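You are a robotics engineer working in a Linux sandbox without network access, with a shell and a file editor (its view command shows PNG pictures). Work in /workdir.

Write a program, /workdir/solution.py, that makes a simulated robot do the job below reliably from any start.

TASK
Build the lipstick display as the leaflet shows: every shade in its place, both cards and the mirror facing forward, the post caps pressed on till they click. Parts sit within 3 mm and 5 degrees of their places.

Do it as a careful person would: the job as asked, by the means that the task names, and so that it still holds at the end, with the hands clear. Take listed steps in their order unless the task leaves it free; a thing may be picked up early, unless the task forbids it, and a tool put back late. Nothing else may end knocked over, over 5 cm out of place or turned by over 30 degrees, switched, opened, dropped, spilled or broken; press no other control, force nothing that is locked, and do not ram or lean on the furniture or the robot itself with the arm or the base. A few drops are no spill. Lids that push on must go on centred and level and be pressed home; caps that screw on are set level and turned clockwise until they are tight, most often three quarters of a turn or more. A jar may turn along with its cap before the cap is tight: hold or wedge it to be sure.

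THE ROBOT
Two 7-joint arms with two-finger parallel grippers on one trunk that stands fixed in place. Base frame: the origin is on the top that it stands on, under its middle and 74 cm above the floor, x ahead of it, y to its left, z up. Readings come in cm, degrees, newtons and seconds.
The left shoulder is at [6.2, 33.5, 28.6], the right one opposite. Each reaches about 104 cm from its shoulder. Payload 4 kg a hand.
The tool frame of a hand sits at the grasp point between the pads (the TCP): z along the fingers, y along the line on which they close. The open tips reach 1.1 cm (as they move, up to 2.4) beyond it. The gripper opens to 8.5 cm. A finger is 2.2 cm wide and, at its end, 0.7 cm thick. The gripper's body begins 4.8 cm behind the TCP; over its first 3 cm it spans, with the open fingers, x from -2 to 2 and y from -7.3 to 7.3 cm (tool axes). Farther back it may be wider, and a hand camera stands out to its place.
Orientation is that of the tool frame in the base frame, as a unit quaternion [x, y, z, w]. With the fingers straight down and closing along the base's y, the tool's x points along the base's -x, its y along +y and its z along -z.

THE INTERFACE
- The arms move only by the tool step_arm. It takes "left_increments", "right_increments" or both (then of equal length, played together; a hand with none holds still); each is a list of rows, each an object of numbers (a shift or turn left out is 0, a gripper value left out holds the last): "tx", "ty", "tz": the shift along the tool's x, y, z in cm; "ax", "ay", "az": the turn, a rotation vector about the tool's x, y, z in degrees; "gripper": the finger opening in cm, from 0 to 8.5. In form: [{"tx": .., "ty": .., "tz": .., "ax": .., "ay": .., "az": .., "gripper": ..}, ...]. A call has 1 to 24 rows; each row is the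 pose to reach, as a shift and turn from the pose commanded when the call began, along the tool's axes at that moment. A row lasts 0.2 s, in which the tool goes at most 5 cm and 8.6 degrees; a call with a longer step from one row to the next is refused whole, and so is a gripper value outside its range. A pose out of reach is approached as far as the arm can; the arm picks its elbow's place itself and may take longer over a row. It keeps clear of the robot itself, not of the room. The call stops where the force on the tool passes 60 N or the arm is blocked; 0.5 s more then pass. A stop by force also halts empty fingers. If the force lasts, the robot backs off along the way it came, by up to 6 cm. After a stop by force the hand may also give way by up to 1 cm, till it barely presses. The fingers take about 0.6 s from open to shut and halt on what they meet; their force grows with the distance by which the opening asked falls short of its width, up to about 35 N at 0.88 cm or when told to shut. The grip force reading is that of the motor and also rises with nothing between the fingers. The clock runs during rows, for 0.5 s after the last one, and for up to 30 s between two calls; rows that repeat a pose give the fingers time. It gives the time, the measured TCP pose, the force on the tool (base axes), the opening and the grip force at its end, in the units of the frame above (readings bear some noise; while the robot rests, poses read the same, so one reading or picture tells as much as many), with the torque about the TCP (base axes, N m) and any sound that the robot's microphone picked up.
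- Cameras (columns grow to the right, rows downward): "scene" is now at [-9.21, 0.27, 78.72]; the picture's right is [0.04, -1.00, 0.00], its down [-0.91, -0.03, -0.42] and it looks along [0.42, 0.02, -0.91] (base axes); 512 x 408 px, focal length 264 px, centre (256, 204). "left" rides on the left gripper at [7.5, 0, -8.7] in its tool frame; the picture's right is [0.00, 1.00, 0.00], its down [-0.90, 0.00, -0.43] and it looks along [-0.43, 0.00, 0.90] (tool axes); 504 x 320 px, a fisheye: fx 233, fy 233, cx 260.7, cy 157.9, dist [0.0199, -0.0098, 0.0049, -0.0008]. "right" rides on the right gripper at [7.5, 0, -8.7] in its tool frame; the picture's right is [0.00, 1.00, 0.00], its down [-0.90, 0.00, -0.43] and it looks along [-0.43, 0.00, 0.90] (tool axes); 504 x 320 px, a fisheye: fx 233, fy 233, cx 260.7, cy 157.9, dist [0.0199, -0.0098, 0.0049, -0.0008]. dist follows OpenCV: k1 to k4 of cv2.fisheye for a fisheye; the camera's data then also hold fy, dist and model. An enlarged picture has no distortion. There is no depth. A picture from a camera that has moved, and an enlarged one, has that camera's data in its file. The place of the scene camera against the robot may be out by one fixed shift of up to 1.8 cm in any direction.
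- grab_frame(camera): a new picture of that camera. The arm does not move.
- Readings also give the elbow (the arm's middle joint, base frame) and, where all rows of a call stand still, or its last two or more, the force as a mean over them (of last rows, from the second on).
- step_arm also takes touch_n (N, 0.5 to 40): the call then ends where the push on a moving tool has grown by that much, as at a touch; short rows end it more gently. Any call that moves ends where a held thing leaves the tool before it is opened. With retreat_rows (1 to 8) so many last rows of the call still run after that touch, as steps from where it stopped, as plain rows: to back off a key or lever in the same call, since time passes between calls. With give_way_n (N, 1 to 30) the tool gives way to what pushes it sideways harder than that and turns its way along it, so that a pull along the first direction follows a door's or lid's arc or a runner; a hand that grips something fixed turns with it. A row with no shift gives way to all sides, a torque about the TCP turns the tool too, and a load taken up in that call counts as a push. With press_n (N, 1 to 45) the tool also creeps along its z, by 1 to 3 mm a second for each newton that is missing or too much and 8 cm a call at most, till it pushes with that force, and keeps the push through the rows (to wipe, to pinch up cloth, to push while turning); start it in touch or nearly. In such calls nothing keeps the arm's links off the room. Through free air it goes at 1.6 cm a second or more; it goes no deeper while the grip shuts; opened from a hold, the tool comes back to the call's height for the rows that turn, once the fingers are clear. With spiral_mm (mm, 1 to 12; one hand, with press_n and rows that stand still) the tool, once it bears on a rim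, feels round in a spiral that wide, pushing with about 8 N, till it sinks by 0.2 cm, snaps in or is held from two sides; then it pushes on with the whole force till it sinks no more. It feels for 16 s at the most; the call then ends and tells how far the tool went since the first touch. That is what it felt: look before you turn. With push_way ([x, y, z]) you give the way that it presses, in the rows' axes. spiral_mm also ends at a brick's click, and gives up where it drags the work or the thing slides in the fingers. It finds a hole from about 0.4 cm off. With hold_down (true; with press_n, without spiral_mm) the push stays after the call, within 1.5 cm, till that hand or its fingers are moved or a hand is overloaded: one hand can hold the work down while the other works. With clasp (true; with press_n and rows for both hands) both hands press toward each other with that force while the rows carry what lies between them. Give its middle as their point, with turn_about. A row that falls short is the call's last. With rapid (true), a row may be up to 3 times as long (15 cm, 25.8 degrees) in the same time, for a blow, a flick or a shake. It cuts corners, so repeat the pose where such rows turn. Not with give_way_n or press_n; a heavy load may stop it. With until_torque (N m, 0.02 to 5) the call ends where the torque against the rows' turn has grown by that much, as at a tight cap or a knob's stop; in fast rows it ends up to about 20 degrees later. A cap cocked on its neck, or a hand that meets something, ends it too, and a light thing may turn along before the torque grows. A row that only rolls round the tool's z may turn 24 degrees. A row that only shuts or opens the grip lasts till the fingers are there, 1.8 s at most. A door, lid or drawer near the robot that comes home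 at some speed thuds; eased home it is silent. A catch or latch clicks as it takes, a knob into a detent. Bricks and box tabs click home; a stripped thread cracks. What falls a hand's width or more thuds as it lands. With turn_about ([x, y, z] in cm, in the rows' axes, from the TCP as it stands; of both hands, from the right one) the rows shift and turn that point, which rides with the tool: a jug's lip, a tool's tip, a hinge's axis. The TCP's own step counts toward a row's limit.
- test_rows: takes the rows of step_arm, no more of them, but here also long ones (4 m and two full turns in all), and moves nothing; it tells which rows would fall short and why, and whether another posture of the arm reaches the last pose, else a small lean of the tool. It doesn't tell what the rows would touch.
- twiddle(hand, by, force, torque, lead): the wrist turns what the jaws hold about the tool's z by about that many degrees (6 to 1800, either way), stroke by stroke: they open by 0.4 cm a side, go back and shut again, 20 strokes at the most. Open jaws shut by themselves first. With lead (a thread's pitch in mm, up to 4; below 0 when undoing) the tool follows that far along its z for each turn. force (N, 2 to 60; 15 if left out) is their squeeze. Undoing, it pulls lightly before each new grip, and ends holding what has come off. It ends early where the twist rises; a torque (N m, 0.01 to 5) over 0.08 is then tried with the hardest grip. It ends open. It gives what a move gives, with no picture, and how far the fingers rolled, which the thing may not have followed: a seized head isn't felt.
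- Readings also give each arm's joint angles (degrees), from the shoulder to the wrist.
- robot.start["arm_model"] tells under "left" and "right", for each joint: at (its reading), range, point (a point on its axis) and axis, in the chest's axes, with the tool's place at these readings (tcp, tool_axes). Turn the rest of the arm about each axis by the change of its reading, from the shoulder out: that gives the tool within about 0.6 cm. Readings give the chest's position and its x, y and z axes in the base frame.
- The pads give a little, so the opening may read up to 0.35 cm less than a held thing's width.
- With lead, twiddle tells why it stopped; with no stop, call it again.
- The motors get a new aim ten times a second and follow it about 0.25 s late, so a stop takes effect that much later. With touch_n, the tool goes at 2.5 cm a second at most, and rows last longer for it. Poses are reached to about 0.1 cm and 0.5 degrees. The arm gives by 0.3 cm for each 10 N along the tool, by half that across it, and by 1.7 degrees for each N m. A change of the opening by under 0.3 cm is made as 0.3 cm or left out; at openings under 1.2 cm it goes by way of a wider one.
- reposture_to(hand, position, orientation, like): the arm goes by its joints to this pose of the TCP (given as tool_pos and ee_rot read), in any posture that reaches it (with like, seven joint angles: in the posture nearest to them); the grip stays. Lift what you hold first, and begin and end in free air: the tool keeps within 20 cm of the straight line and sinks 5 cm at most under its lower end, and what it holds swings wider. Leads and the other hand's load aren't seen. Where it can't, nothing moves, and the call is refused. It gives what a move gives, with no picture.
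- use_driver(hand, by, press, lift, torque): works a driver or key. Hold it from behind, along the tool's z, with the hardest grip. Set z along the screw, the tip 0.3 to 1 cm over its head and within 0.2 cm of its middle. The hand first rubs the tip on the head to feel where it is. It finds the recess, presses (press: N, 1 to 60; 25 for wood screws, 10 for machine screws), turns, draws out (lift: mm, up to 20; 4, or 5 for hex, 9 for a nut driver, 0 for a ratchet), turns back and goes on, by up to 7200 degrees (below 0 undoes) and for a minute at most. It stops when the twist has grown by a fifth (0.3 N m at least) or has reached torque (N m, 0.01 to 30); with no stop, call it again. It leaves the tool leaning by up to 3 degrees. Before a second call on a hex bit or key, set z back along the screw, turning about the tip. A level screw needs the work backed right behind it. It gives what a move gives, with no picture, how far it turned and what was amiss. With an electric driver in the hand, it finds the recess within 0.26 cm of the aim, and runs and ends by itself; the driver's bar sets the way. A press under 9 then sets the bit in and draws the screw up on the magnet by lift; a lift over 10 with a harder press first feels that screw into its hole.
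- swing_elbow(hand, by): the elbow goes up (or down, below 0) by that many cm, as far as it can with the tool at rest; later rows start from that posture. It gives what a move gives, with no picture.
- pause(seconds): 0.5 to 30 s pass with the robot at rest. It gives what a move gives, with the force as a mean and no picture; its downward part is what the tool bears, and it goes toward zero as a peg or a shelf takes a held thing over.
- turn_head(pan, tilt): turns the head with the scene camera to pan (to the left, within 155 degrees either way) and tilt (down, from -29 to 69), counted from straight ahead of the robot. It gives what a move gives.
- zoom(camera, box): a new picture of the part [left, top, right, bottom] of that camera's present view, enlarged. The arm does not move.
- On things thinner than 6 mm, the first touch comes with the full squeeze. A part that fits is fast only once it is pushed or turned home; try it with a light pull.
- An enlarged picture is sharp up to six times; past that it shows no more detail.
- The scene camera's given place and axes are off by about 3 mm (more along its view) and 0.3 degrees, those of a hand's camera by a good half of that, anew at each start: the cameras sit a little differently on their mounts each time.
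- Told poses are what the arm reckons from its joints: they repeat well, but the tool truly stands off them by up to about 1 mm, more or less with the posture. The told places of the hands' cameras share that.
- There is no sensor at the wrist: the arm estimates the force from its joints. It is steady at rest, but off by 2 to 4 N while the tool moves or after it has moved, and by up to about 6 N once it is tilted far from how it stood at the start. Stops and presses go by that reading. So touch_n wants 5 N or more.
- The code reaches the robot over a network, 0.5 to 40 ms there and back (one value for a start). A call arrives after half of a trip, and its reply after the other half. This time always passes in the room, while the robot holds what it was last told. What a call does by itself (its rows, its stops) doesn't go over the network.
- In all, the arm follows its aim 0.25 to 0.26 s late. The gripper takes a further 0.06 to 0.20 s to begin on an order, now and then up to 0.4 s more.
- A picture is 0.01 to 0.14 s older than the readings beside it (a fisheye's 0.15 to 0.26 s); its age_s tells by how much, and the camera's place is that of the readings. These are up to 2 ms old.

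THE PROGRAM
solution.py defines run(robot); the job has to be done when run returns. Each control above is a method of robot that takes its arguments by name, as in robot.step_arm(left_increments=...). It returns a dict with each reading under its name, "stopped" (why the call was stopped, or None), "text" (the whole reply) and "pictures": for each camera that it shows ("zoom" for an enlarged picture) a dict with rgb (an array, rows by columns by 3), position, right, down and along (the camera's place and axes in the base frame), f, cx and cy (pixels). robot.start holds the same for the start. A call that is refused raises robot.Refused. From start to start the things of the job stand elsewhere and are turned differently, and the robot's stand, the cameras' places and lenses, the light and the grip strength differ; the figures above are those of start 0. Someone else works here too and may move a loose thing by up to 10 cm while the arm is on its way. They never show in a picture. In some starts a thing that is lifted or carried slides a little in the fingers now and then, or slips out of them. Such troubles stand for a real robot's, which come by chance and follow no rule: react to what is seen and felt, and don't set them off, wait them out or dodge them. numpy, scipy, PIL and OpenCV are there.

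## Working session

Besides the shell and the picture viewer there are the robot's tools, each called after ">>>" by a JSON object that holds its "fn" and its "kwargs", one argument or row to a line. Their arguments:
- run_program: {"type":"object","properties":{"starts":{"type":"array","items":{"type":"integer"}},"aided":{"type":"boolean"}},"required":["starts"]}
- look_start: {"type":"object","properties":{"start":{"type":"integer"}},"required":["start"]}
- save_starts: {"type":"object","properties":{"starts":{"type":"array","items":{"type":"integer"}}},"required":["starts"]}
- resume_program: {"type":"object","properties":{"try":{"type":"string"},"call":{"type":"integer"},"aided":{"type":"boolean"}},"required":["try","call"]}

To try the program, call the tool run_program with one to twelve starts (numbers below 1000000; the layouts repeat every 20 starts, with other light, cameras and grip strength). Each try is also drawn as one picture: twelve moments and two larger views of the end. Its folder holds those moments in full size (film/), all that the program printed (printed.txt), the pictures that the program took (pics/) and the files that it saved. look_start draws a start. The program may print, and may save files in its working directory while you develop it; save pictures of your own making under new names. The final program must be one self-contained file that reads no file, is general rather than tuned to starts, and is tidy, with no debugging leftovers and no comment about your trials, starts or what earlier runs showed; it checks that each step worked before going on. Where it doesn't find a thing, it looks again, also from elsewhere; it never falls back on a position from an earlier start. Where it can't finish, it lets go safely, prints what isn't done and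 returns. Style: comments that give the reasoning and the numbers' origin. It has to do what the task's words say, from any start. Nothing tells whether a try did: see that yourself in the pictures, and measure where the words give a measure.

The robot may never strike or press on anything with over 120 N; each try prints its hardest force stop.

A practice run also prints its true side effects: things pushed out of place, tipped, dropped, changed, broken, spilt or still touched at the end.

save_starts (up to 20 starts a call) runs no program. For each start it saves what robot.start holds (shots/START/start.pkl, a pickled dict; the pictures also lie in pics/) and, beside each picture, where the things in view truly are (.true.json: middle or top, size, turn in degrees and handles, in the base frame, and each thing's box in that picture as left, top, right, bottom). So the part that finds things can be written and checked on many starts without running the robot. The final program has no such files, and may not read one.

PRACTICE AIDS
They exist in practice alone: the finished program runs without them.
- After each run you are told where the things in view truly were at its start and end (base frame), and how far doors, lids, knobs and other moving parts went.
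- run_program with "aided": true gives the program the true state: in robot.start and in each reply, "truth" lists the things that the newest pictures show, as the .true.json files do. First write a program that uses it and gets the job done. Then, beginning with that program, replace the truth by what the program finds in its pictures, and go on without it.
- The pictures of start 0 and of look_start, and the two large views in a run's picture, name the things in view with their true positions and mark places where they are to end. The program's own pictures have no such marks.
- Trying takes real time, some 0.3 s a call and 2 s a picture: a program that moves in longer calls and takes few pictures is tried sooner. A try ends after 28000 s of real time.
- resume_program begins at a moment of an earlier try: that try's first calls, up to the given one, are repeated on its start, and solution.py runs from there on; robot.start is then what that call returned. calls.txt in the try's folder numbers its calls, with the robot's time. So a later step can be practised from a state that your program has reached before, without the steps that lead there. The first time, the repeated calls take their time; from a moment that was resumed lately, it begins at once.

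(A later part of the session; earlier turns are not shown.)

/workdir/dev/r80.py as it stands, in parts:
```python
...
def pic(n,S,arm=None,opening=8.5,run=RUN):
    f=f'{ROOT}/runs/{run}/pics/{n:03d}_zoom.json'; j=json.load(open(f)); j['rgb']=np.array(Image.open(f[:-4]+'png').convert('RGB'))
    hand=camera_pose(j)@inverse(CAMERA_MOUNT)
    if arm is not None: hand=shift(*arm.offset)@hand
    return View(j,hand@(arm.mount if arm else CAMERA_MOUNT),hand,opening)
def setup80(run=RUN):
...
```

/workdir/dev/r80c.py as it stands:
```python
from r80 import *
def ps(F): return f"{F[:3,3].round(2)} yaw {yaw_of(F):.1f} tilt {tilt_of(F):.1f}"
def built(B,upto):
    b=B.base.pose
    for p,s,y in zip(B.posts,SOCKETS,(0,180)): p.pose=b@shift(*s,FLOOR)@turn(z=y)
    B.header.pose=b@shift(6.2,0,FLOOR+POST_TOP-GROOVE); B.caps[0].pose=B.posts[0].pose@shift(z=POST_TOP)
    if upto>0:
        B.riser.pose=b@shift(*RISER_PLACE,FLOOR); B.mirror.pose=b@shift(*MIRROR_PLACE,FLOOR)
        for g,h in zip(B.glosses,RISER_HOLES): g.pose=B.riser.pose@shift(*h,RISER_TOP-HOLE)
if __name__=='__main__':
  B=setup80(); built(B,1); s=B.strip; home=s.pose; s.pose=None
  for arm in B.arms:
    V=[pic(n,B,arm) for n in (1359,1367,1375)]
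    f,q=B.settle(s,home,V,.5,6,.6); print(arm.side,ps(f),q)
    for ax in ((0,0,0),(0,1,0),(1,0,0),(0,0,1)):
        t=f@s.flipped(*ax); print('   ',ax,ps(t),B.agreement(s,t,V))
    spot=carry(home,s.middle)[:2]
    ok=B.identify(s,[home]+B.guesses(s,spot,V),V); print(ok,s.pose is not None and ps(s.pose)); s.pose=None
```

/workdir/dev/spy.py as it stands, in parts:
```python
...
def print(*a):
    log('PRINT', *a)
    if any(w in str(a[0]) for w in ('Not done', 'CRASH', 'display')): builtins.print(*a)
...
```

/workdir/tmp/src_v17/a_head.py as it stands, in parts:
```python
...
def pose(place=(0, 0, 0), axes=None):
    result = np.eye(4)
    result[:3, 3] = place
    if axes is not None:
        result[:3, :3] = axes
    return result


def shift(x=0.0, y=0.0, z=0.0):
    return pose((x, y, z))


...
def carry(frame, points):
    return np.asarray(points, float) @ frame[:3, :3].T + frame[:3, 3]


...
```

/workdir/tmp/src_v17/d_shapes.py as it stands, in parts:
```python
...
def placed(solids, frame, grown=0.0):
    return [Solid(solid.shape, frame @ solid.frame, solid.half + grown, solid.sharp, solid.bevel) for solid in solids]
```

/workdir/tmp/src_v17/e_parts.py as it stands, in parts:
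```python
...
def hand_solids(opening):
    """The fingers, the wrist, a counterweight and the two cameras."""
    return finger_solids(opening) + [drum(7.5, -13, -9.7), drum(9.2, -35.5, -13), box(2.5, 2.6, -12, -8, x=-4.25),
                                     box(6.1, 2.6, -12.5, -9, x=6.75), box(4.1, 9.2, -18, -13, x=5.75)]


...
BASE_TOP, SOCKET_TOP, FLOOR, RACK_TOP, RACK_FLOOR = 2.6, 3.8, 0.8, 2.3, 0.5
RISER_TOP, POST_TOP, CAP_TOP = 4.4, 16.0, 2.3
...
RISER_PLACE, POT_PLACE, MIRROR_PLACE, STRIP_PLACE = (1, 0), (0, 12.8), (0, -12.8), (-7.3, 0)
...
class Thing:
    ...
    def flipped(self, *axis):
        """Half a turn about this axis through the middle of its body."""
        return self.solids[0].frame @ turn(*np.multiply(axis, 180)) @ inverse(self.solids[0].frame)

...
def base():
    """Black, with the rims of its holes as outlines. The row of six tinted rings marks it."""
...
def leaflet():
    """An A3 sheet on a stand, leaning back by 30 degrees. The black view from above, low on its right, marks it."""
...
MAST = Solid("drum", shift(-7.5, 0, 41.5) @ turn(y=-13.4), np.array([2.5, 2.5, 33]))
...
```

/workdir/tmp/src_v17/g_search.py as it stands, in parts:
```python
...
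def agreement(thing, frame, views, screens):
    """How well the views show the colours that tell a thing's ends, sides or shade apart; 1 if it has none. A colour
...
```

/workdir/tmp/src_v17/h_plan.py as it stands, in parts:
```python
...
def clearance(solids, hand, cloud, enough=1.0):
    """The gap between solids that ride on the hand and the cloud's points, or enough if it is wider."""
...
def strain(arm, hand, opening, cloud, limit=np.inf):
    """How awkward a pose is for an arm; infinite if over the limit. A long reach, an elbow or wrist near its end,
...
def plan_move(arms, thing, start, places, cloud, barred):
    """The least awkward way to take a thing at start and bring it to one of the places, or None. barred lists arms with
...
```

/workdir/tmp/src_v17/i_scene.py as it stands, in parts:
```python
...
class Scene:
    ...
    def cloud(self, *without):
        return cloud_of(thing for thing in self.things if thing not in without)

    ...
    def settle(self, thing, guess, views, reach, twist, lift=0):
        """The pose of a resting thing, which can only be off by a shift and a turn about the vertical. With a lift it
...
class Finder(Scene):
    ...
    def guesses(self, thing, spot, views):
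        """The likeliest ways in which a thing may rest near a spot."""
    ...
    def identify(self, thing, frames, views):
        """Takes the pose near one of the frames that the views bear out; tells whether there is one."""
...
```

>>> {"fn": "run_program", "kwargs": {
  "starts": [80,73,82,83]
}}

```text
start 80: the program ran to its end; ended at 1405 s after 1234 calls; force stops 0; side effects: none; picture: runs/069_start80/film.png
truly, at the start (base frame, cm): grooved post middle [42.0, 40.0, 8.9], turned -90.0 degrees; grooved post middle [42.0, 34.0, 8.9], turned -90.0 degrees; header card middle [46.3, 31.5, 4.0], turned -90.0 degrees; shade strip middle [37.7, 31.5, 2.4], turned -90.0 degrees; round mirror middle [42.0, 24.5, 6.6], turned -90.0 degrees; gloss riser middle [26.3, 33.0, 2.2], turned -62.0 degrees; wand pot middle [20.1, 47.5, 3.4], turned -1.0 degrees; red tester lipstick middle [8.1, -17.9, 3.6], turned -90.0 degrees; orange tester lipstick middle [23.0, -48.4, 3.6], turned -11.0 degrees; pink tester lipstick middle [7.7, -13.1, 3.6], turned 119.0 degrees; purple tester lipstick middle [27.7, -35.3, 3.6], turned 53.0 degrees; beige tester lipstick middle [20.1, -11.9, 3.6], turned -122.0 degrees; brown tester lipstick middle [22.9, -41.2, 3.6], turned -136.0 degrees; pink tester gloss middle [36.9, -38.8, 3.9], turned -94.0 degrees; orange tester gloss middle [41.7, -37.3, 3.9], turned -79.0 degrees; red tester gloss middle [36.6, -23.8, 3.9], turned -63.0 degrees
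truly, at the end (base frame, cm): grooved post middle [39.2, 10.5, 9.2], turned -90.0 degrees; grooved post middle [39.2, -12.5, 9.2], turned 90.0 degrees; header card middle [39.2, -1.1, 13.1], turned -90.0 degrees; shade strip middle [37.7, 31.4, 2.4], turned -90.0 degrees; round mirror middle [33.0, -13.8, 6.9], turned -90.0 degrees; gloss riser middle [34.1, -1.0, 3.0], turned -90.0 degrees; wand pot middle [33.0, 11.9, 4.2], turned 71.0 degrees; red tester lipstick middle [28.8, 7.9, 4.4], turned -180.0 degrees; orange tester lipstick middle [28.8, 4.4, 4.4], turned -15.0 degrees; pink tester lipstick middle [28.8, 0.8, 4.4], turned 73.0 degrees; purple tester lipstick middle [28.8, -2.9, 4.4], turned 173.0 degrees; beige tester lipstick middle [28.9, -6.4, 4.4], turned -73.0 degrees; brown tester lipstick middle [28.8, -10.0, 4.4], turned 14.0 degrees; pink tester gloss middle [34.1, 5.1, 7.3], turned -90.0 degrees; orange tester gloss middle [34.1, 1.0, 7.3], turned -89.0 degrees; red tester gloss middle [34.0, -3.0, 7.3], turned -90.0 degrees
Trouble: the post cap is not at the place where it should be.
Trouble: the purple gloss has slipped out of the fingers.
Trouble: the shade strip has slipped out of the fingers.
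Trouble: no arm can bring the shade strip to its place.
Trouble: no arm can bring the shade strip to its place.
Trouble: no arm can bring the shade strip to its place.
Trouble: no arm can bring the shade strip to its place.
Trouble: no arm can bring the shade strip to its place.
Trouble: no arm can bring the shade strip to its place.
Trouble: no arm can bring the shade strip to its place.
Trouble: no arm can bring the shade strip to its place.
Trouble: no arm can bring the shade strip to its place.
Trouble: no arm can bring the shade strip to its place.
Trouble: no arm can bring the shade strip to its place.
Trouble: no arm can bring the shade strip to its place.
Trouble: no arm can bring the shade strip to its place.
Trouble: no arm can bring the shade strip to its place.
Trouble: no arm can bring the shade strip to its place.
Not done: shade strip.

start 73: the program ran to its end; ended at 1417 s after 1205 calls; force stops 0; side effects: none; picture: runs/069_start73/film.png
truly, at the start (base frame, cm): grooved post middle [32.0, 50.0, 8.9], turned -90.0 degrees; grooved post middle [32.0, 44.0, 8.9], turned -90.0 degrees; header card middle [36.3, 41.5, 4.0], turned -90.0 degrees; shade strip middle [27.7, 41.5, 2.4], turned -90.0 degrees; round mirror middle [32.0, 34.5, 6.6], turned -90.0 degrees; gloss riser middle [-3.8, 46.6, 2.2], turned 79.0 degrees; wand pot middle [45.2, 23.7, 3.4], turned -159.0 degrees; red tester lipstick middle [14.1, -21.0, 3.6], turned -144.0 degrees; orange tester lipstick middle [19.4, -28.8, 3.6], turned 151.0 degrees; pink tester lipstick middle [21.9, -21.5, 3.6], turned -61.0 degrees; purple tester lipstick middle [5.9, 13.2, 3.6], turned -68.0 degrees; beige tester lipstick middle [9.0, -14.8, 3.6], turned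 -1.0 degrees; brown tester lipstick middle [15.5, -14.9, 3.6], turned -112.0 degrees; pink tester gloss middle [26.6, -18.5, 3.9], turned -124.0 degrees; orange tester gloss middle [30.7, -36.9, 3.9], turned -64.0 degrees; red tester gloss middle [27.6, -14.1, 3.9], turned -95.0 degrees
truly, at the end (base frame, cm): grooved post middle [29.2, 20.5, 9.2], turned -90.0 degrees; grooved post middle [29.2, -2.5, 9.2], turned 90.0 degrees; header card middle [29.2, 9.0, 13.1], turned -90.0 degrees; shade strip middle [15.7, 9.0, 2.7], turned -90.0 degrees; round mirror middle [23.0, -3.8, 6.9], turned -90.0 degrees; gloss riser middle [24.0, 9.0, 3.0], turned -90.0 degrees; wand pot middle [23.0, 21.9, 4.2], turned 143.0 degrees; red tester lipstick middle [18.9, 18.0, 4.4], turned -174.0 degrees; orange tester lipstick middle [18.8, 14.5, 4.4], turned 31.0 degrees; pink tester lipstick middle [18.8, 10.8, 4.4], turned -31.0 degrees; purple tester lipstick middle [18.8, 7.1, 4.4], turned -112.0 degrees; beige tester lipstick middle [18.8, 3.6, 4.4], turned 44.0 degrees; brown tester lipstick middle [18.8, 0.1, 4.4], turned -68.0 degrees; pink tester gloss middle [24.0, 15.0, 7.3], turned -90.0 degrees; red tester gloss middle [24.0, 7.0, 7.3], turned -90.0 degrees; purple tester gloss middle [24.0, 3.0, 7.3], turned -90.0 degrees
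The display is built.

start 82: the program ran to its end; ended at 1587 s after 1382 calls; force stops 0; side effects: none; picture: runs/069_start82/film.png
truly, at the start (base frame, cm): grooved post middle [37.0, 35.0, 8.9], turned -90.0 degrees; grooved post middle [37.0, 29.0, 8.9], turned -90.0 degrees; header card middle [41.3, 26.5, 4.0], turned -90.0 degrees; shade strip middle [32.7, 26.5, 2.4], turned -90.0 degrees; round mirror middle [37.0, 19.5, 6.6], turned -90.0 degrees; gloss riser middle [25.9, 20.4, 2.2], turned -90.0 degrees; wand pot middle [14.2, -13.3, 3.4], turned -45.0 degrees; red tester lipstick middle [3.7, -12.1, 3.6], turned -13.0 degrees; orange tester lipstick middle [42.9, -2.8, 3.6], turned -5.0 degrees; pink tester lipstick middle [39.8, -60.1, 3.6], turned -128.0 degrees; purple tester lipstick middle [25.1, -30.9, 3.6], turned -168.0 degrees; beige tester lipstick middle [30.8, -51.2, 3.6], turned -6.0 degrees; brown tester lipstick middle [16.1, -31.9, 3.6], turned 88.0 degrees; pink tester gloss middle [26.3, -46.6, 3.9], turned -85.0 degrees; orange tester gloss middle [39.6, -38.5, 3.9], turned -110.0 degrees; red tester gloss middle [32.1, -30.1, 3.9], turned -79.0 degrees
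truly, at the end (base frame, cm): grooved post middle [34.2, 5.5, 9.2], turned -90.0 degrees; grooved post middle [34.2, -17.5, 9.2], turned 90.0 degrees; header card middle [34.2, -6.0, 13.1], turned -90.0 degrees; shade strip middle [20.7, -6.0, 2.7], turned -90.0 degrees; round mirror middle [28.0, -18.8, 6.9], turned -91.0 degrees; gloss riser middle [29.1, -5.9, 3.0], turned -90.0 degrees; wand pot middle [28.0, 6.9, 4.2], turned 0.0 degrees; red tester lipstick middle [23.8, 3.1, 4.4], turned 17.0 degrees; orange tester lipstick middle [23.8, -0.5, 4.4], turned 10.0 degrees; pink tester lipstick middle [23.9, -4.2, 4.4], turned -23.0 degrees; purple tester lipstick middle [23.7, -7.8, 4.4], turned -48.0 degrees; beige tester lipstick middle [23.8, -11.4, 4.4], turned 144.0 degrees; brown tester lipstick middle [23.7, -15.0, 4.4], turned 178.0 degrees; pink tester gloss middle [29.1, 0.1, 7.3], turned -90.0 degrees; orange tester gloss middle [29.1, -3.9, 7.3], turned -90.0 degrees; red tester gloss middle [29.1, -7.9, 7.3], turned -90.0 degrees
Trouble: the post cap is not at the place where it should be.
The display is built.

start 83: the program ran to its end; ended at 1385 s after 1174 calls; force stops 0; side effects: none; picture: runs/069_start83/film.png
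truly, at the start (base frame, cm): grooved post middle [42.0, 40.0, 8.9], turned -90.0 degrees; grooved post middle [42.0, 34.0, 8.9], turned -90.0 degrees; header card middle [46.3, 31.5, 4.0], turned -90.0 degrees; shade strip middle [37.7, 31.5, 2.4], turned -90.0 degrees; round mirror middle [42.0, 24.5, 6.6], turned -90.0 degrees; gloss riser middle [27.8, 35.4, 2.2], turned 88.0 degrees; wand pot middle [17.9, 32.0, 3.4], turned 167.0 degrees; red tester lipstick middle [50.6, 12.6, 3.6], turned -42.0 degrees; orange tester lipstick middle [28.0, -26.6, 3.6], turned 126.0 degrees; pink tester lipstick middle [18.0, -23.4, 3.6], turned 10.0 degrees; purple tester lipstick middle [26.7, -21.9, 3.6], turned 179.0 degrees; beige tester lipstick middle [37.6, -46.3, 3.6], turned 0.0 degrees; brown tester lipstick middle [20.1, -7.7, 3.6], turned 84.0 degrees; pink tester gloss middle [32.0, -31.7, 3.9], turned -93.0 degrees; orange tester gloss middle [34.3, -36.7, 3.9], turned -68.0 degrees; red tester gloss middle [38.7, -20.8, 3.9], turned -86.0 degrees
truly, at the end (base frame, cm): grooved post middle [39.2, 10.5, 9.2], turned -90.0 degrees; grooved post middle [39.2, -12.5, 9.2], turned 90.0 degrees; header card middle [39.2, -1.0, 13.1], turned -90.0 degrees; shade strip middle [25.7, -1.0, 2.7], turned -90.0 degrees; round mirror middle [33.0, -13.8, 6.9], turned -90.0 degrees; gloss riser middle [34.0, -0.9, 3.0], turned 90.0 degrees; wand pot middle [32.9, 11.8, 4.2], turned -59.0 degrees; red tester lipstick middle [28.8, 8.0, 4.4], turned -58.0 degrees; purple tester lipstick middle [28.8, -2.8, 4.4], turned -91.0 degrees; beige tester lipstick middle [28.8, -6.3, 4.4], turned 75.0 degrees; brown tester lipstick middle [28.8, -10.0, 4.4], turned 144.0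 degrees; red tester gloss middle [34.0, -2.9, 7.3], turned -90.0 degrees; purple tester gloss middle [34.0, -7.0, 7.3], turned -90.0 degrees; post cap middle [39.2, 10.5, 17.9], turned -131.0 degrees; post cap middle [39.2, -12.5, 17.9], turned 42.0 degrees
The display is built.
```

```bash
cd /workdir && ls runs/069_start80 && head -5 runs/069_start80/calls.txt && grep -n -i "slip\|thud\|left the\|stopp" runs/069_start80/calls.txt | head -20; cat dev/m75a.py; cat dev/sheet.py
```

```text
calls.txt
film
film.png
pics
printed.txt
solution.py
1 1.0 s step_arm
2 2.1 s step_arm
3 2.2 s test_rows
4 2.9 s step_arm
5 8.2 s step_arm
from replay import *
run=sys.argv[1]
S,views=scene(run); chart=Chart(views)
for thing in S.loose:
    guesses=chart.search(thing.patches,thing.stances(),S.taken(thing),3)
    found,quality=S.likeliest(thing,guesses,views)
    thing.pose=facing_robot(thing,found) if quality>SEEN else None
pickle.dump([t.pose for t in S.things],open(f'{ROOT}/tmp/poses_{run}.pkl','wb'))
for t in S.things: print(t.name,None if t.pose is None else (t.pose[:3,3].round(2),round(yaw_of(t.pose),1)))
# contact sheet of a run's pictures between two call numbers
import sys,glob,re
from PIL import Image, ImageDraw
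d=sys.argv[1]; a,b=int(sys.argv[2]),int(sys.argv[3]); S=int(sys.argv[4]) if len(sys.argv)>4 else 200
ps=[(int(re.findall(r'/(\d+)_',p)[-1]),p) for p in glob.glob(f'/workdir/runs/{d}/pics/*.png')]
ps=sorted(x for x in ps if a<=x[0]<=b)
n=1600//S
o=Image.new('RGB',(S*n,S*((len(ps)+n-1)//n)),'white')
for k,(c,p) in enumerate(ps):
    i=Image.open(p).convert('RGB'); i.thumbnail((S,S)); ImageDraw.Draw(i).text((3,3),p.split('/')[-1],fill='cyan'); o.paste(i,(S*(k%n),S*(k//n)))
o.save('/workdir/tmp/a.png'); print(len(ps),o.size)
```

View /workdir/runs/069_start80/film.png

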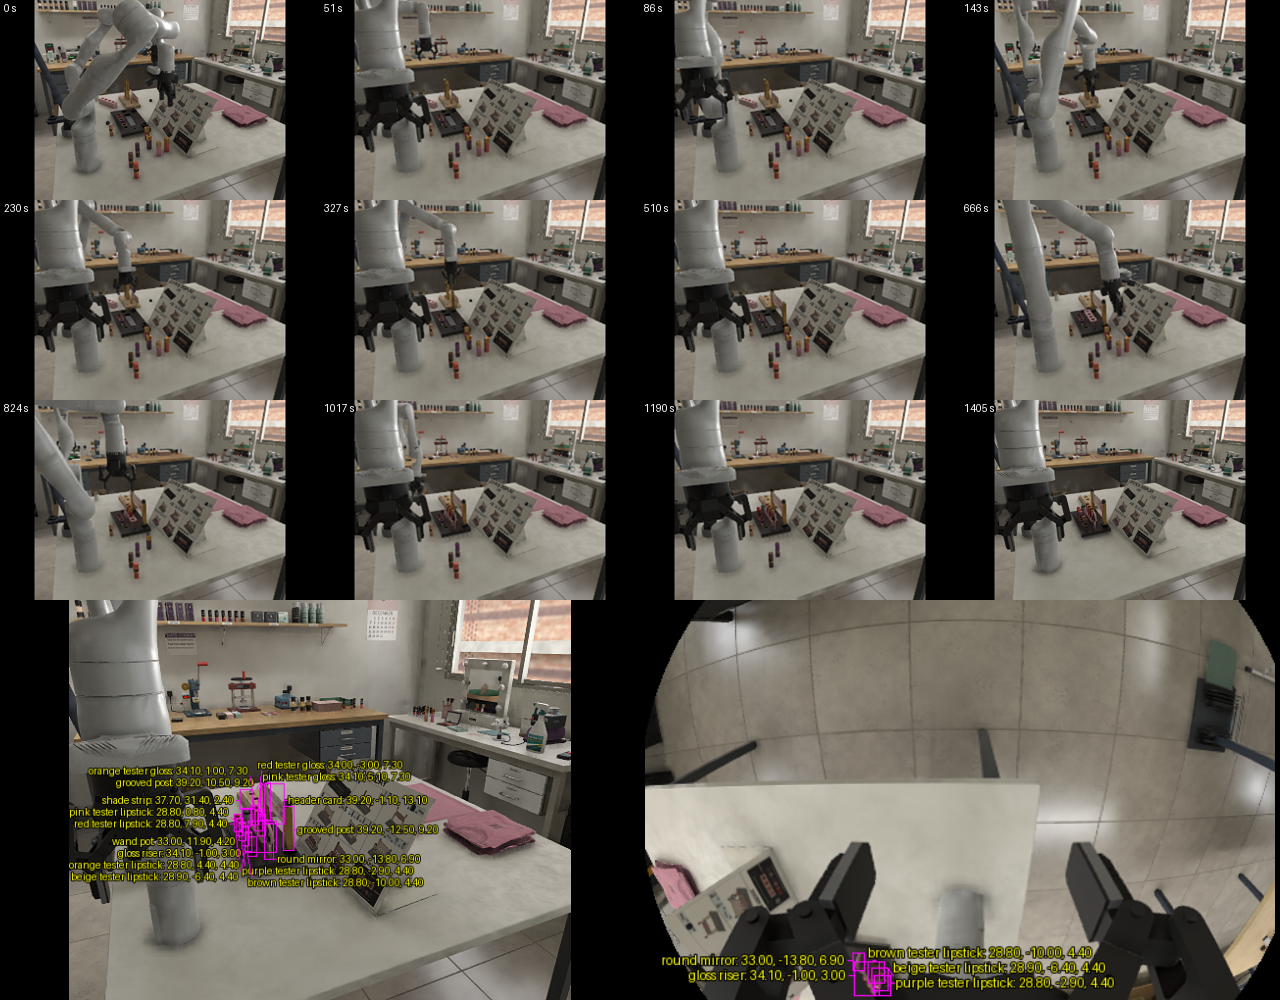

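```bash
cd /workdir && awk '$2>780 && $2<1000' runs/069_start80/calls.txt | awk '{printf "%s:%s:%s ", $1,$2,$4} END {print ""}' | fold -w 200; ls runs/069_start80/pics | grep png | awk -F_ '{printf "%s ",$1}' | fold -w 200 | tail -5; cat runs/069_start80/printed.txt | head -5
```

```text
711:781.8:step_arm 712:784.2:step_arm 713:785.0:swing_elbow 714:786.1:step_arm 715:787.1:pause 716:787.1:zoom 717:787.9:step_arm 718:788.9:pause 719:788.9:zoom 720:789.1:zoom 721:789.8:step_arm 722:79
0.5:step_arm 723:793.3:step_arm 724:795.5:step_arm 725:796.5:pause 726:796.5:zoom 727:797.5:step_arm 728:799.5:step_arm 729:800.5:pause 730:800.5:zoom 731:800.7:test_rows 732:800.7:test_rows 733:801.8
:step_arm 734:804.3:step_arm 735:805.1:swing_elbow 736:807.0:step_arm 737:808.0:pause 738:809.0:pause 739:809.0:zoom 740:809.8:step_arm 741:812.1:step_arm 742:813.1:pause 743:813.2:zoom 744:813.9:step
_arm 745:815.1:step_arm 746:816.1:pause 747:816.1:zoom 748:817.6:step_arm 749:819.1:pause 750:820.7:step_arm 751:820.7:test_rows 752:820.7:test_rows 753:822.2:step_arm 754:824.3:step_arm 755:825.1:swi
ng_elbow 756:826.5:step_arm 757:827.5:pause 758:827.5:zoom 759:827.5:test_rows 760:827.5:test_rows 761:828.6:step_arm 762:831.3:step_arm 763:832.1:swing_elbow 764:833.4:step_arm 765:834.4:pause 766:83
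4.4:zoom 767:834.5:test_rows 768:834.5:test_rows 769:835.2:step_arm 770:837.0:step_arm 771:837.9:swing_elbow 772:838.8:step_arm 773:839.8:pause 774:839.8:zoom 775:846.2:test_rows 776:846.2:test_rows 7
77:846.9:step_arm 778:848.6:step_arm 779:849.4:swing_elbow 780:850.4:step_arm 781:851.4:pause 782:852.4:pause 783:852.4:zoom 784:853.1:step_arm 785:855.5:step_arm 786:856.5:pause 787:856.5:zoom 788:85
7.3:step_arm 789:858.4:step_arm 790:859.4:pause 791:859.4:zoom 792:861.0:step_arm 793:861.0:test_rows 794:862.0:step_arm 795:867.3:step_arm 796:870.0:step_arm 797:870.8:swing_elbow 798:872.1:step_arm 
799:873.1:pause 800:873.1:zoom 801:874.0:step_arm 802:875.0:pause 803:875.0:zoom 804:875.1:zoom 805:875.9:step_arm 806:876.6:step_arm 807:879.1:step_arm 808:881.5:step_arm 809:882.5:pause 810:882.5:zo
om 811:884.0:step_arm 812:886.0:step_arm 813:887.0:pause 814:887.0:zoom 815:887.2:test_rows 816:887.2:test_rows 817:888.3:step_arm 818:891.4:step_arm 819:892.9:swing_elbow 820:894.2:step_arm 821:895.2
:pause 822:896.2:pause 823:896.2:zoom 824:896.9:step_arm 825:899.5:step_arm 826:900.5:pause 827:900.5:zoom 828:901.2:step_arm 829:902.3:step_arm 830:903.3:pause 831:903.3:zoom 832:904.9:step_arm 833:9
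05.0:test_rows 834:905.9:step_arm 835:911.2:step_arm 836:916.5:step_arm 837:918.0:step_arm 838:918.9:swing_elbow 839:920.0:step_arm 840:921.0:pause 841:921.0:zoom 842:921.9:step_arm 843:922.9:pause 84
4:922.9:zoom 845:923.0:zoom 846:923.9:step_arm 847:924.6:step_arm 848:927.3:step_arm 849:929.5:step_arm 850:930.5:pause 851:930.5:zoom 852:931.6:step_arm 853:933.5:step_arm 854:934.5:pause 855:934.5:z
oom 856:934.7:test_rows 857:935.4:step_arm 858:940.9:step_arm 859:941.6:step_arm 860:942.4:swing_elbow 861:944.7:reposture_to 862:945.6:step_arm 863:946.6:pause 864:946.7:test_rows 865:946.7:test_rows
 866:947.4:step_arm 867:952.8:step_arm 868:953.5:step_arm 869:955.2:swing_elbow 870:956.1:step_arm 871:957.1:pause 872:958.1:pause 873:958.1:zoom 874:958.9:step_arm 875:961.2:step_arm 876:962.2:pause 
877:962.2:zoom 878:963.0:step_arm 879:964.7:step_arm 880:965.7:pause 881:965.7:zoom 882:966.4:step_arm 883:967.9:step_arm 884:968.9:pause 885:968.9:zoom 886:970.5:step_arm 887:972.0:pause 888:973.5:st
ep_arm 889:973.5:test_rows 890:973.5:test_rows 891:974.2:step_arm 892:976.0:step_arm 893:976.8:swing_elbow 894:977.7:step_arm 895:978.7:pause 896:978.7:zoom 897:978.7:test_rows 898:978.7:test_rows 899
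:979.5:step_arm 900:980.9:step_arm 901:981.7:swing_elbow 902:982.6:step_arm 903:983.6:pause 904:983.6:zoom 905:983.7:test_rows 906:983.7:test_rows 907:984.4:step_arm 908:986.7:step_arm 909:987.5:swing
_elbow 910:988.4:step_arm 911:989.4:pause 912:989.4:zoom 
000 000 000 022 023 031 032 040 041 050 051 060 061 069 070 078 079 097 098 1000 1006 1010 1028 1032 1036 1045 1048 1049 1055 1059 1076 107 1080 1084 108 1095 1098 1099 1105 1109 1128 1132 1136 1145 1
148 1149 1155 1159 1177 117 1181 1185 118 1194 1197 1198 1204 1208 1217 1221 1226 1234 1237 1238 1244 1248 1257 1261 1265 126 1274 1277 1278 127 1284 1289 136 137 146 147 154 155 164 173 183 192 201 2
09 218 226 246 254 263 271 280 288 297 305 316 321 325 335 338 339 345 350 359 363 367 379 382 383 389 393 403 407 411 421 422 426 430 431 435 439 450 459 463 468 472 481 484 485 492 496 526 530 535 5
44 552 560 569 574 578 582 591 594 595 601 606 627 631 636 640 649 650 656 666 670 674 684 687 688 695 699 708 712 716 727 730 731 737 741 750 754 758 768 771 772 778 782 791 795 799 811 819 827 836 8
40 844 854 857 858 864 868 877 881 885 896 899 900 906 910 928 932 937 941 952 960 968 977 981 986 996 999 Trouble: the post cap is not at the place where it should be.
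Trouble: the purple gloss has slipped out of the fingers.
Trouble: the shade strip has slipped out of the fingers.
Trouble: no arm can bring the shade strip to its place.
Trouble: no arm can bring the shade strip to its place.
```

```bash
cd /workdir && python dev/sheet.py 069_start80 920 1000 400 && (cd dev && python m75a.py 069_start80 | head -9)
```

```text
13 (1600, 1600)
robot (array([0., 0., 0.]), np.float64(-0.0))
base (array([32.98, -1.1 ,  0.  ]), np.float64(0.1))
rack (array([42.01, 31.4 ,  0.  ]), np.float64(-0.1))
leaflet (array([ 46.4, -25.6,   0. ]), np.float64(4.0))
post (array([42.03, 39.9 ,  0.5 ]), np.float64(-0.1))
post (array([42.01, 33.9 ,  0.5 ]), np.float64(-0.1))
mirror (array([41.99, 24.4 ,  0.5 ]), np.float64(-0.1))
header card (array([46.31, 31.39,  0.5 ]), np.float64(-0.1))
shade strip (array([37.71, 31.41,  0.5 ]), np.float64(-0.1))
```

View /workdir/tmp/a.png

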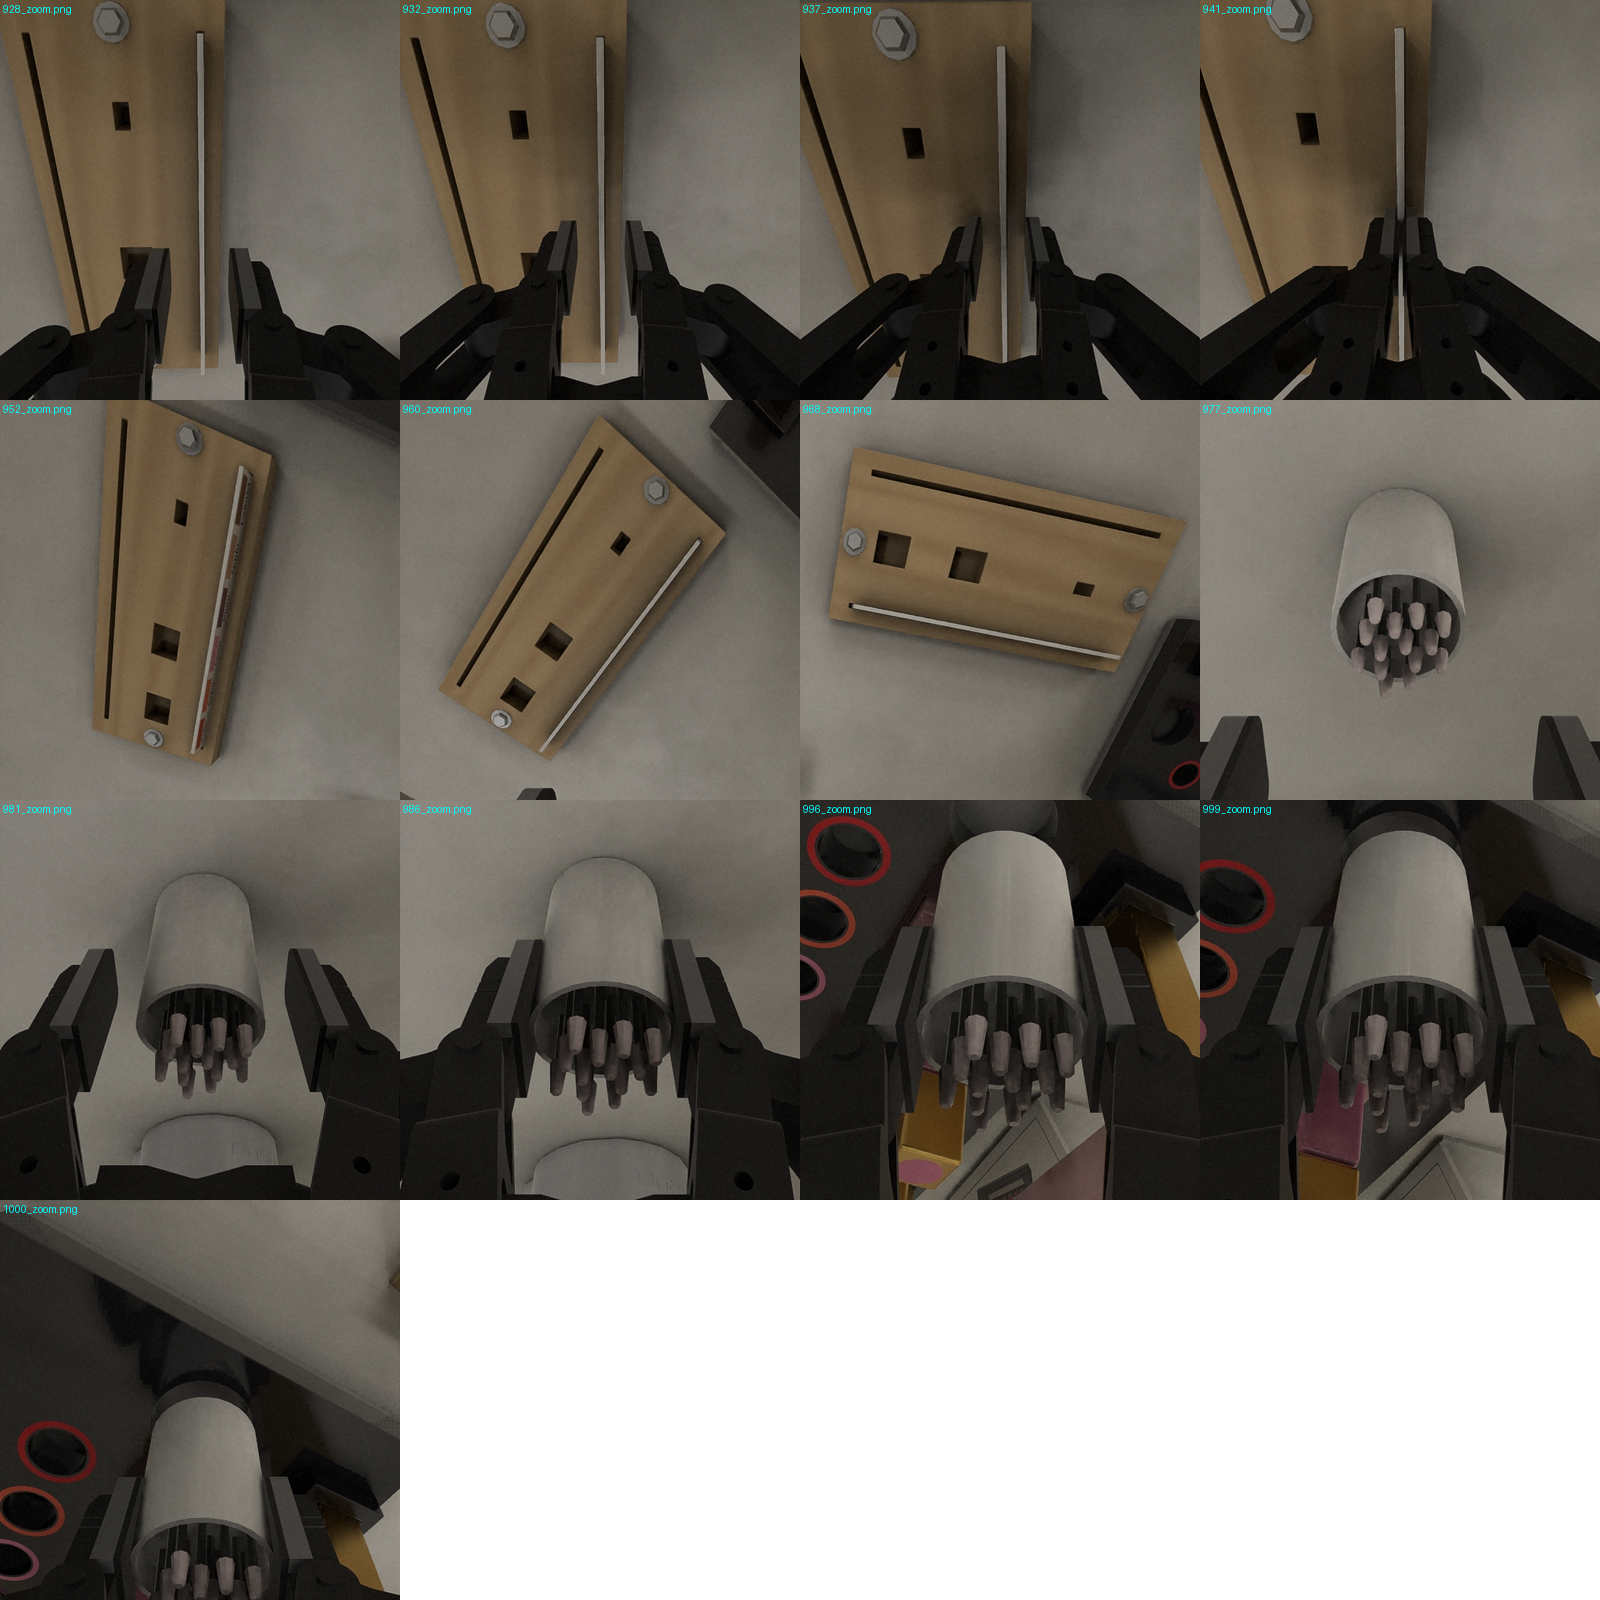

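```bash
cd /workdir/dev && sed -n '/^def card/,/^def /p' ../src/e_parts.py && cat > c9.py <<'E'
from r80c import *
run='069_start80'
B=setup80(run); built(B,1); B.caps[1].pose=B.posts[1].pose@shift(z=POST_TOP); s=B.strip; home=s.pose; s.pose=None
for arm in B.arms[:1]:
    V=[pic(n,B,arm,8.5,run) for n in (952,960,968)]
    f,q=B.settle(s,home,V,.5,6,.6); print(arm.side,ps(f),q)
    for ax in ((0,0,0),(0,1,0),(1,0,0),(0,0,1)):
        t=f@s.flipped(*ax); print('   ',ax,ps(t),B.agreement(s,t,V))
    spot=carry(home,s.middle)[:2]
    ok=B.identify(s,[home]+B.guesses(s,spot,V),V); print(ok,s.pose is not None and ps(s.pose)); print(s.pose.round(3))
    for a in B.arms: a.obstacles=[MAST,*placed(B.leaflet.solids,B.leaflet.pose)]
    place=B.base.pose@shift(*STRIP_PLACE,FLOOR); cloud=B.cloud(s)
    for P in (home,s.pose):
        print(plan_move(B.arms,s,P,[place],cloud,[]))
        print([(round(float(strain(a,P@g.hand,2.3,cloud)),1),round(float(clearance(hand_solids(2.3),P@g.hand,cloud)),2)) for g in s.grasps for a in B.arms[:1]])
E
python c9.py
```

```text
def card(name, length, height, overlap, row, swatches):
    """The hand's camera sees a held card edge-on. With the card's end 1 cm beyond the camera, the end of its top edge
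    stands out as one clean outline; its height and slope do not show. The swatches are printed at the height row on
    its face, and its back is blank."""
    end, ys = length / 2, np.add.outer(swatches, (-1, 0, 1)).ravel()
    tells = [Patch("tinted", lattice([x], ys, (z - 0.15, z + 0.15)), x < 0)
             for x, z in ((-0.15, row), (0.15, row), (0.15, height - row))]
    return Thing(name, [box(0.3, length, 0, height)], slack=(0, 0), tells=tells,
                 sides=[(tilt, 0) for tilt in (45, 68, 90, 112, 135)],
                 grasps=grasps(0.3, (90, 270), [height - overlap], (0, -5, -10, -20), end - 8.5) +
                 grasps(0.3, (90, 270), [height - overlap], [8], end - 9.1),
                 low_grasps=[grasp for offset, pitches in ((end - 8.5, (0, -20)), (-2, (0, 20, -20)), (-6, (0, 20, 40)))
                             for grasp in grasps(0.3, (90, 270), [height - 1.3], pitches, offset)])


def mirror():
left [37.62 31.38 -0.  ] yaw -0.1 tilt 4.3 0.7600591080438944
    (0, 0, 0) [37.62 31.38 -0.  ] yaw -0.1 tilt 4.3 0.6302044
    (0, 1, 0) [37.7  31.11  3.79] yaw -0.1 tilt 175.7 0.7196514
    (1, 0, 0) [37.7  31.11  3.79] yaw 179.9 tilt 175.7 0.7892094
    (0, 0, 1) [37.62 31.38 -0.  ] yaw 179.9 tilt 4.3 0.23258662
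True [37.73 31.58 -0.39] yaw -0.1 tilt 5.7
[[ 1.     0.001 -0.008 37.729]
 [-0.002  0.995 -0.099 31.579]
 [ 0.008  0.099  0.995 -0.391]
 [ 0.     0.     0.     1.   ]]
Plan(arm=<Arm object at 0x7f41c519efd0>, grasp=Grasp(hand=array([[-0.   , -1.   ,  0.   , -0.   ],
       [-1.   ,  0.   ,  0.   , -2.3  ],
       [-0.   ,  0.   , -1.   ,  4.935],
       [ 0.   ,  0.   ,  0.   ,  1.   ]]), width=0.3, cost=0.0), spin=array([[1., 0., 0., 0.],
       [0., 1., 0., 0.],
       [0., 0., 1., 0.],
       [0., 0., 0., 1.]]), opening=2.3, place=array([[ 1.   , -0.001,  0.   , 25.682],
       [ 0.001,  1.   ,  0.   , -1.105],
       [ 0.   ,  0.   ,  1.   ,  0.8  ],
       [ 0.   ,  0.   ,  0.   ,  1.   ]]), cost=np.float64(2.7381565153833085))
[(1.3, 0.71), (1.3, 0.71), (1.7, 0.64), (1.7, 0.64), (2.2, 0.55), (2.2, 0.55), (3.3, 0.4), (3.3, 0.4), (1.8, 0.59), (1.8, 0.59)]
None
[(inf, -0.05), (inf, -0.02), (inf, -0.05), (inf, -0.09), (inf, -0.05), (inf, -0.15), (inf, -0.06), (inf, -0.14), (inf, -0.06), (inf, -0.05)]
```

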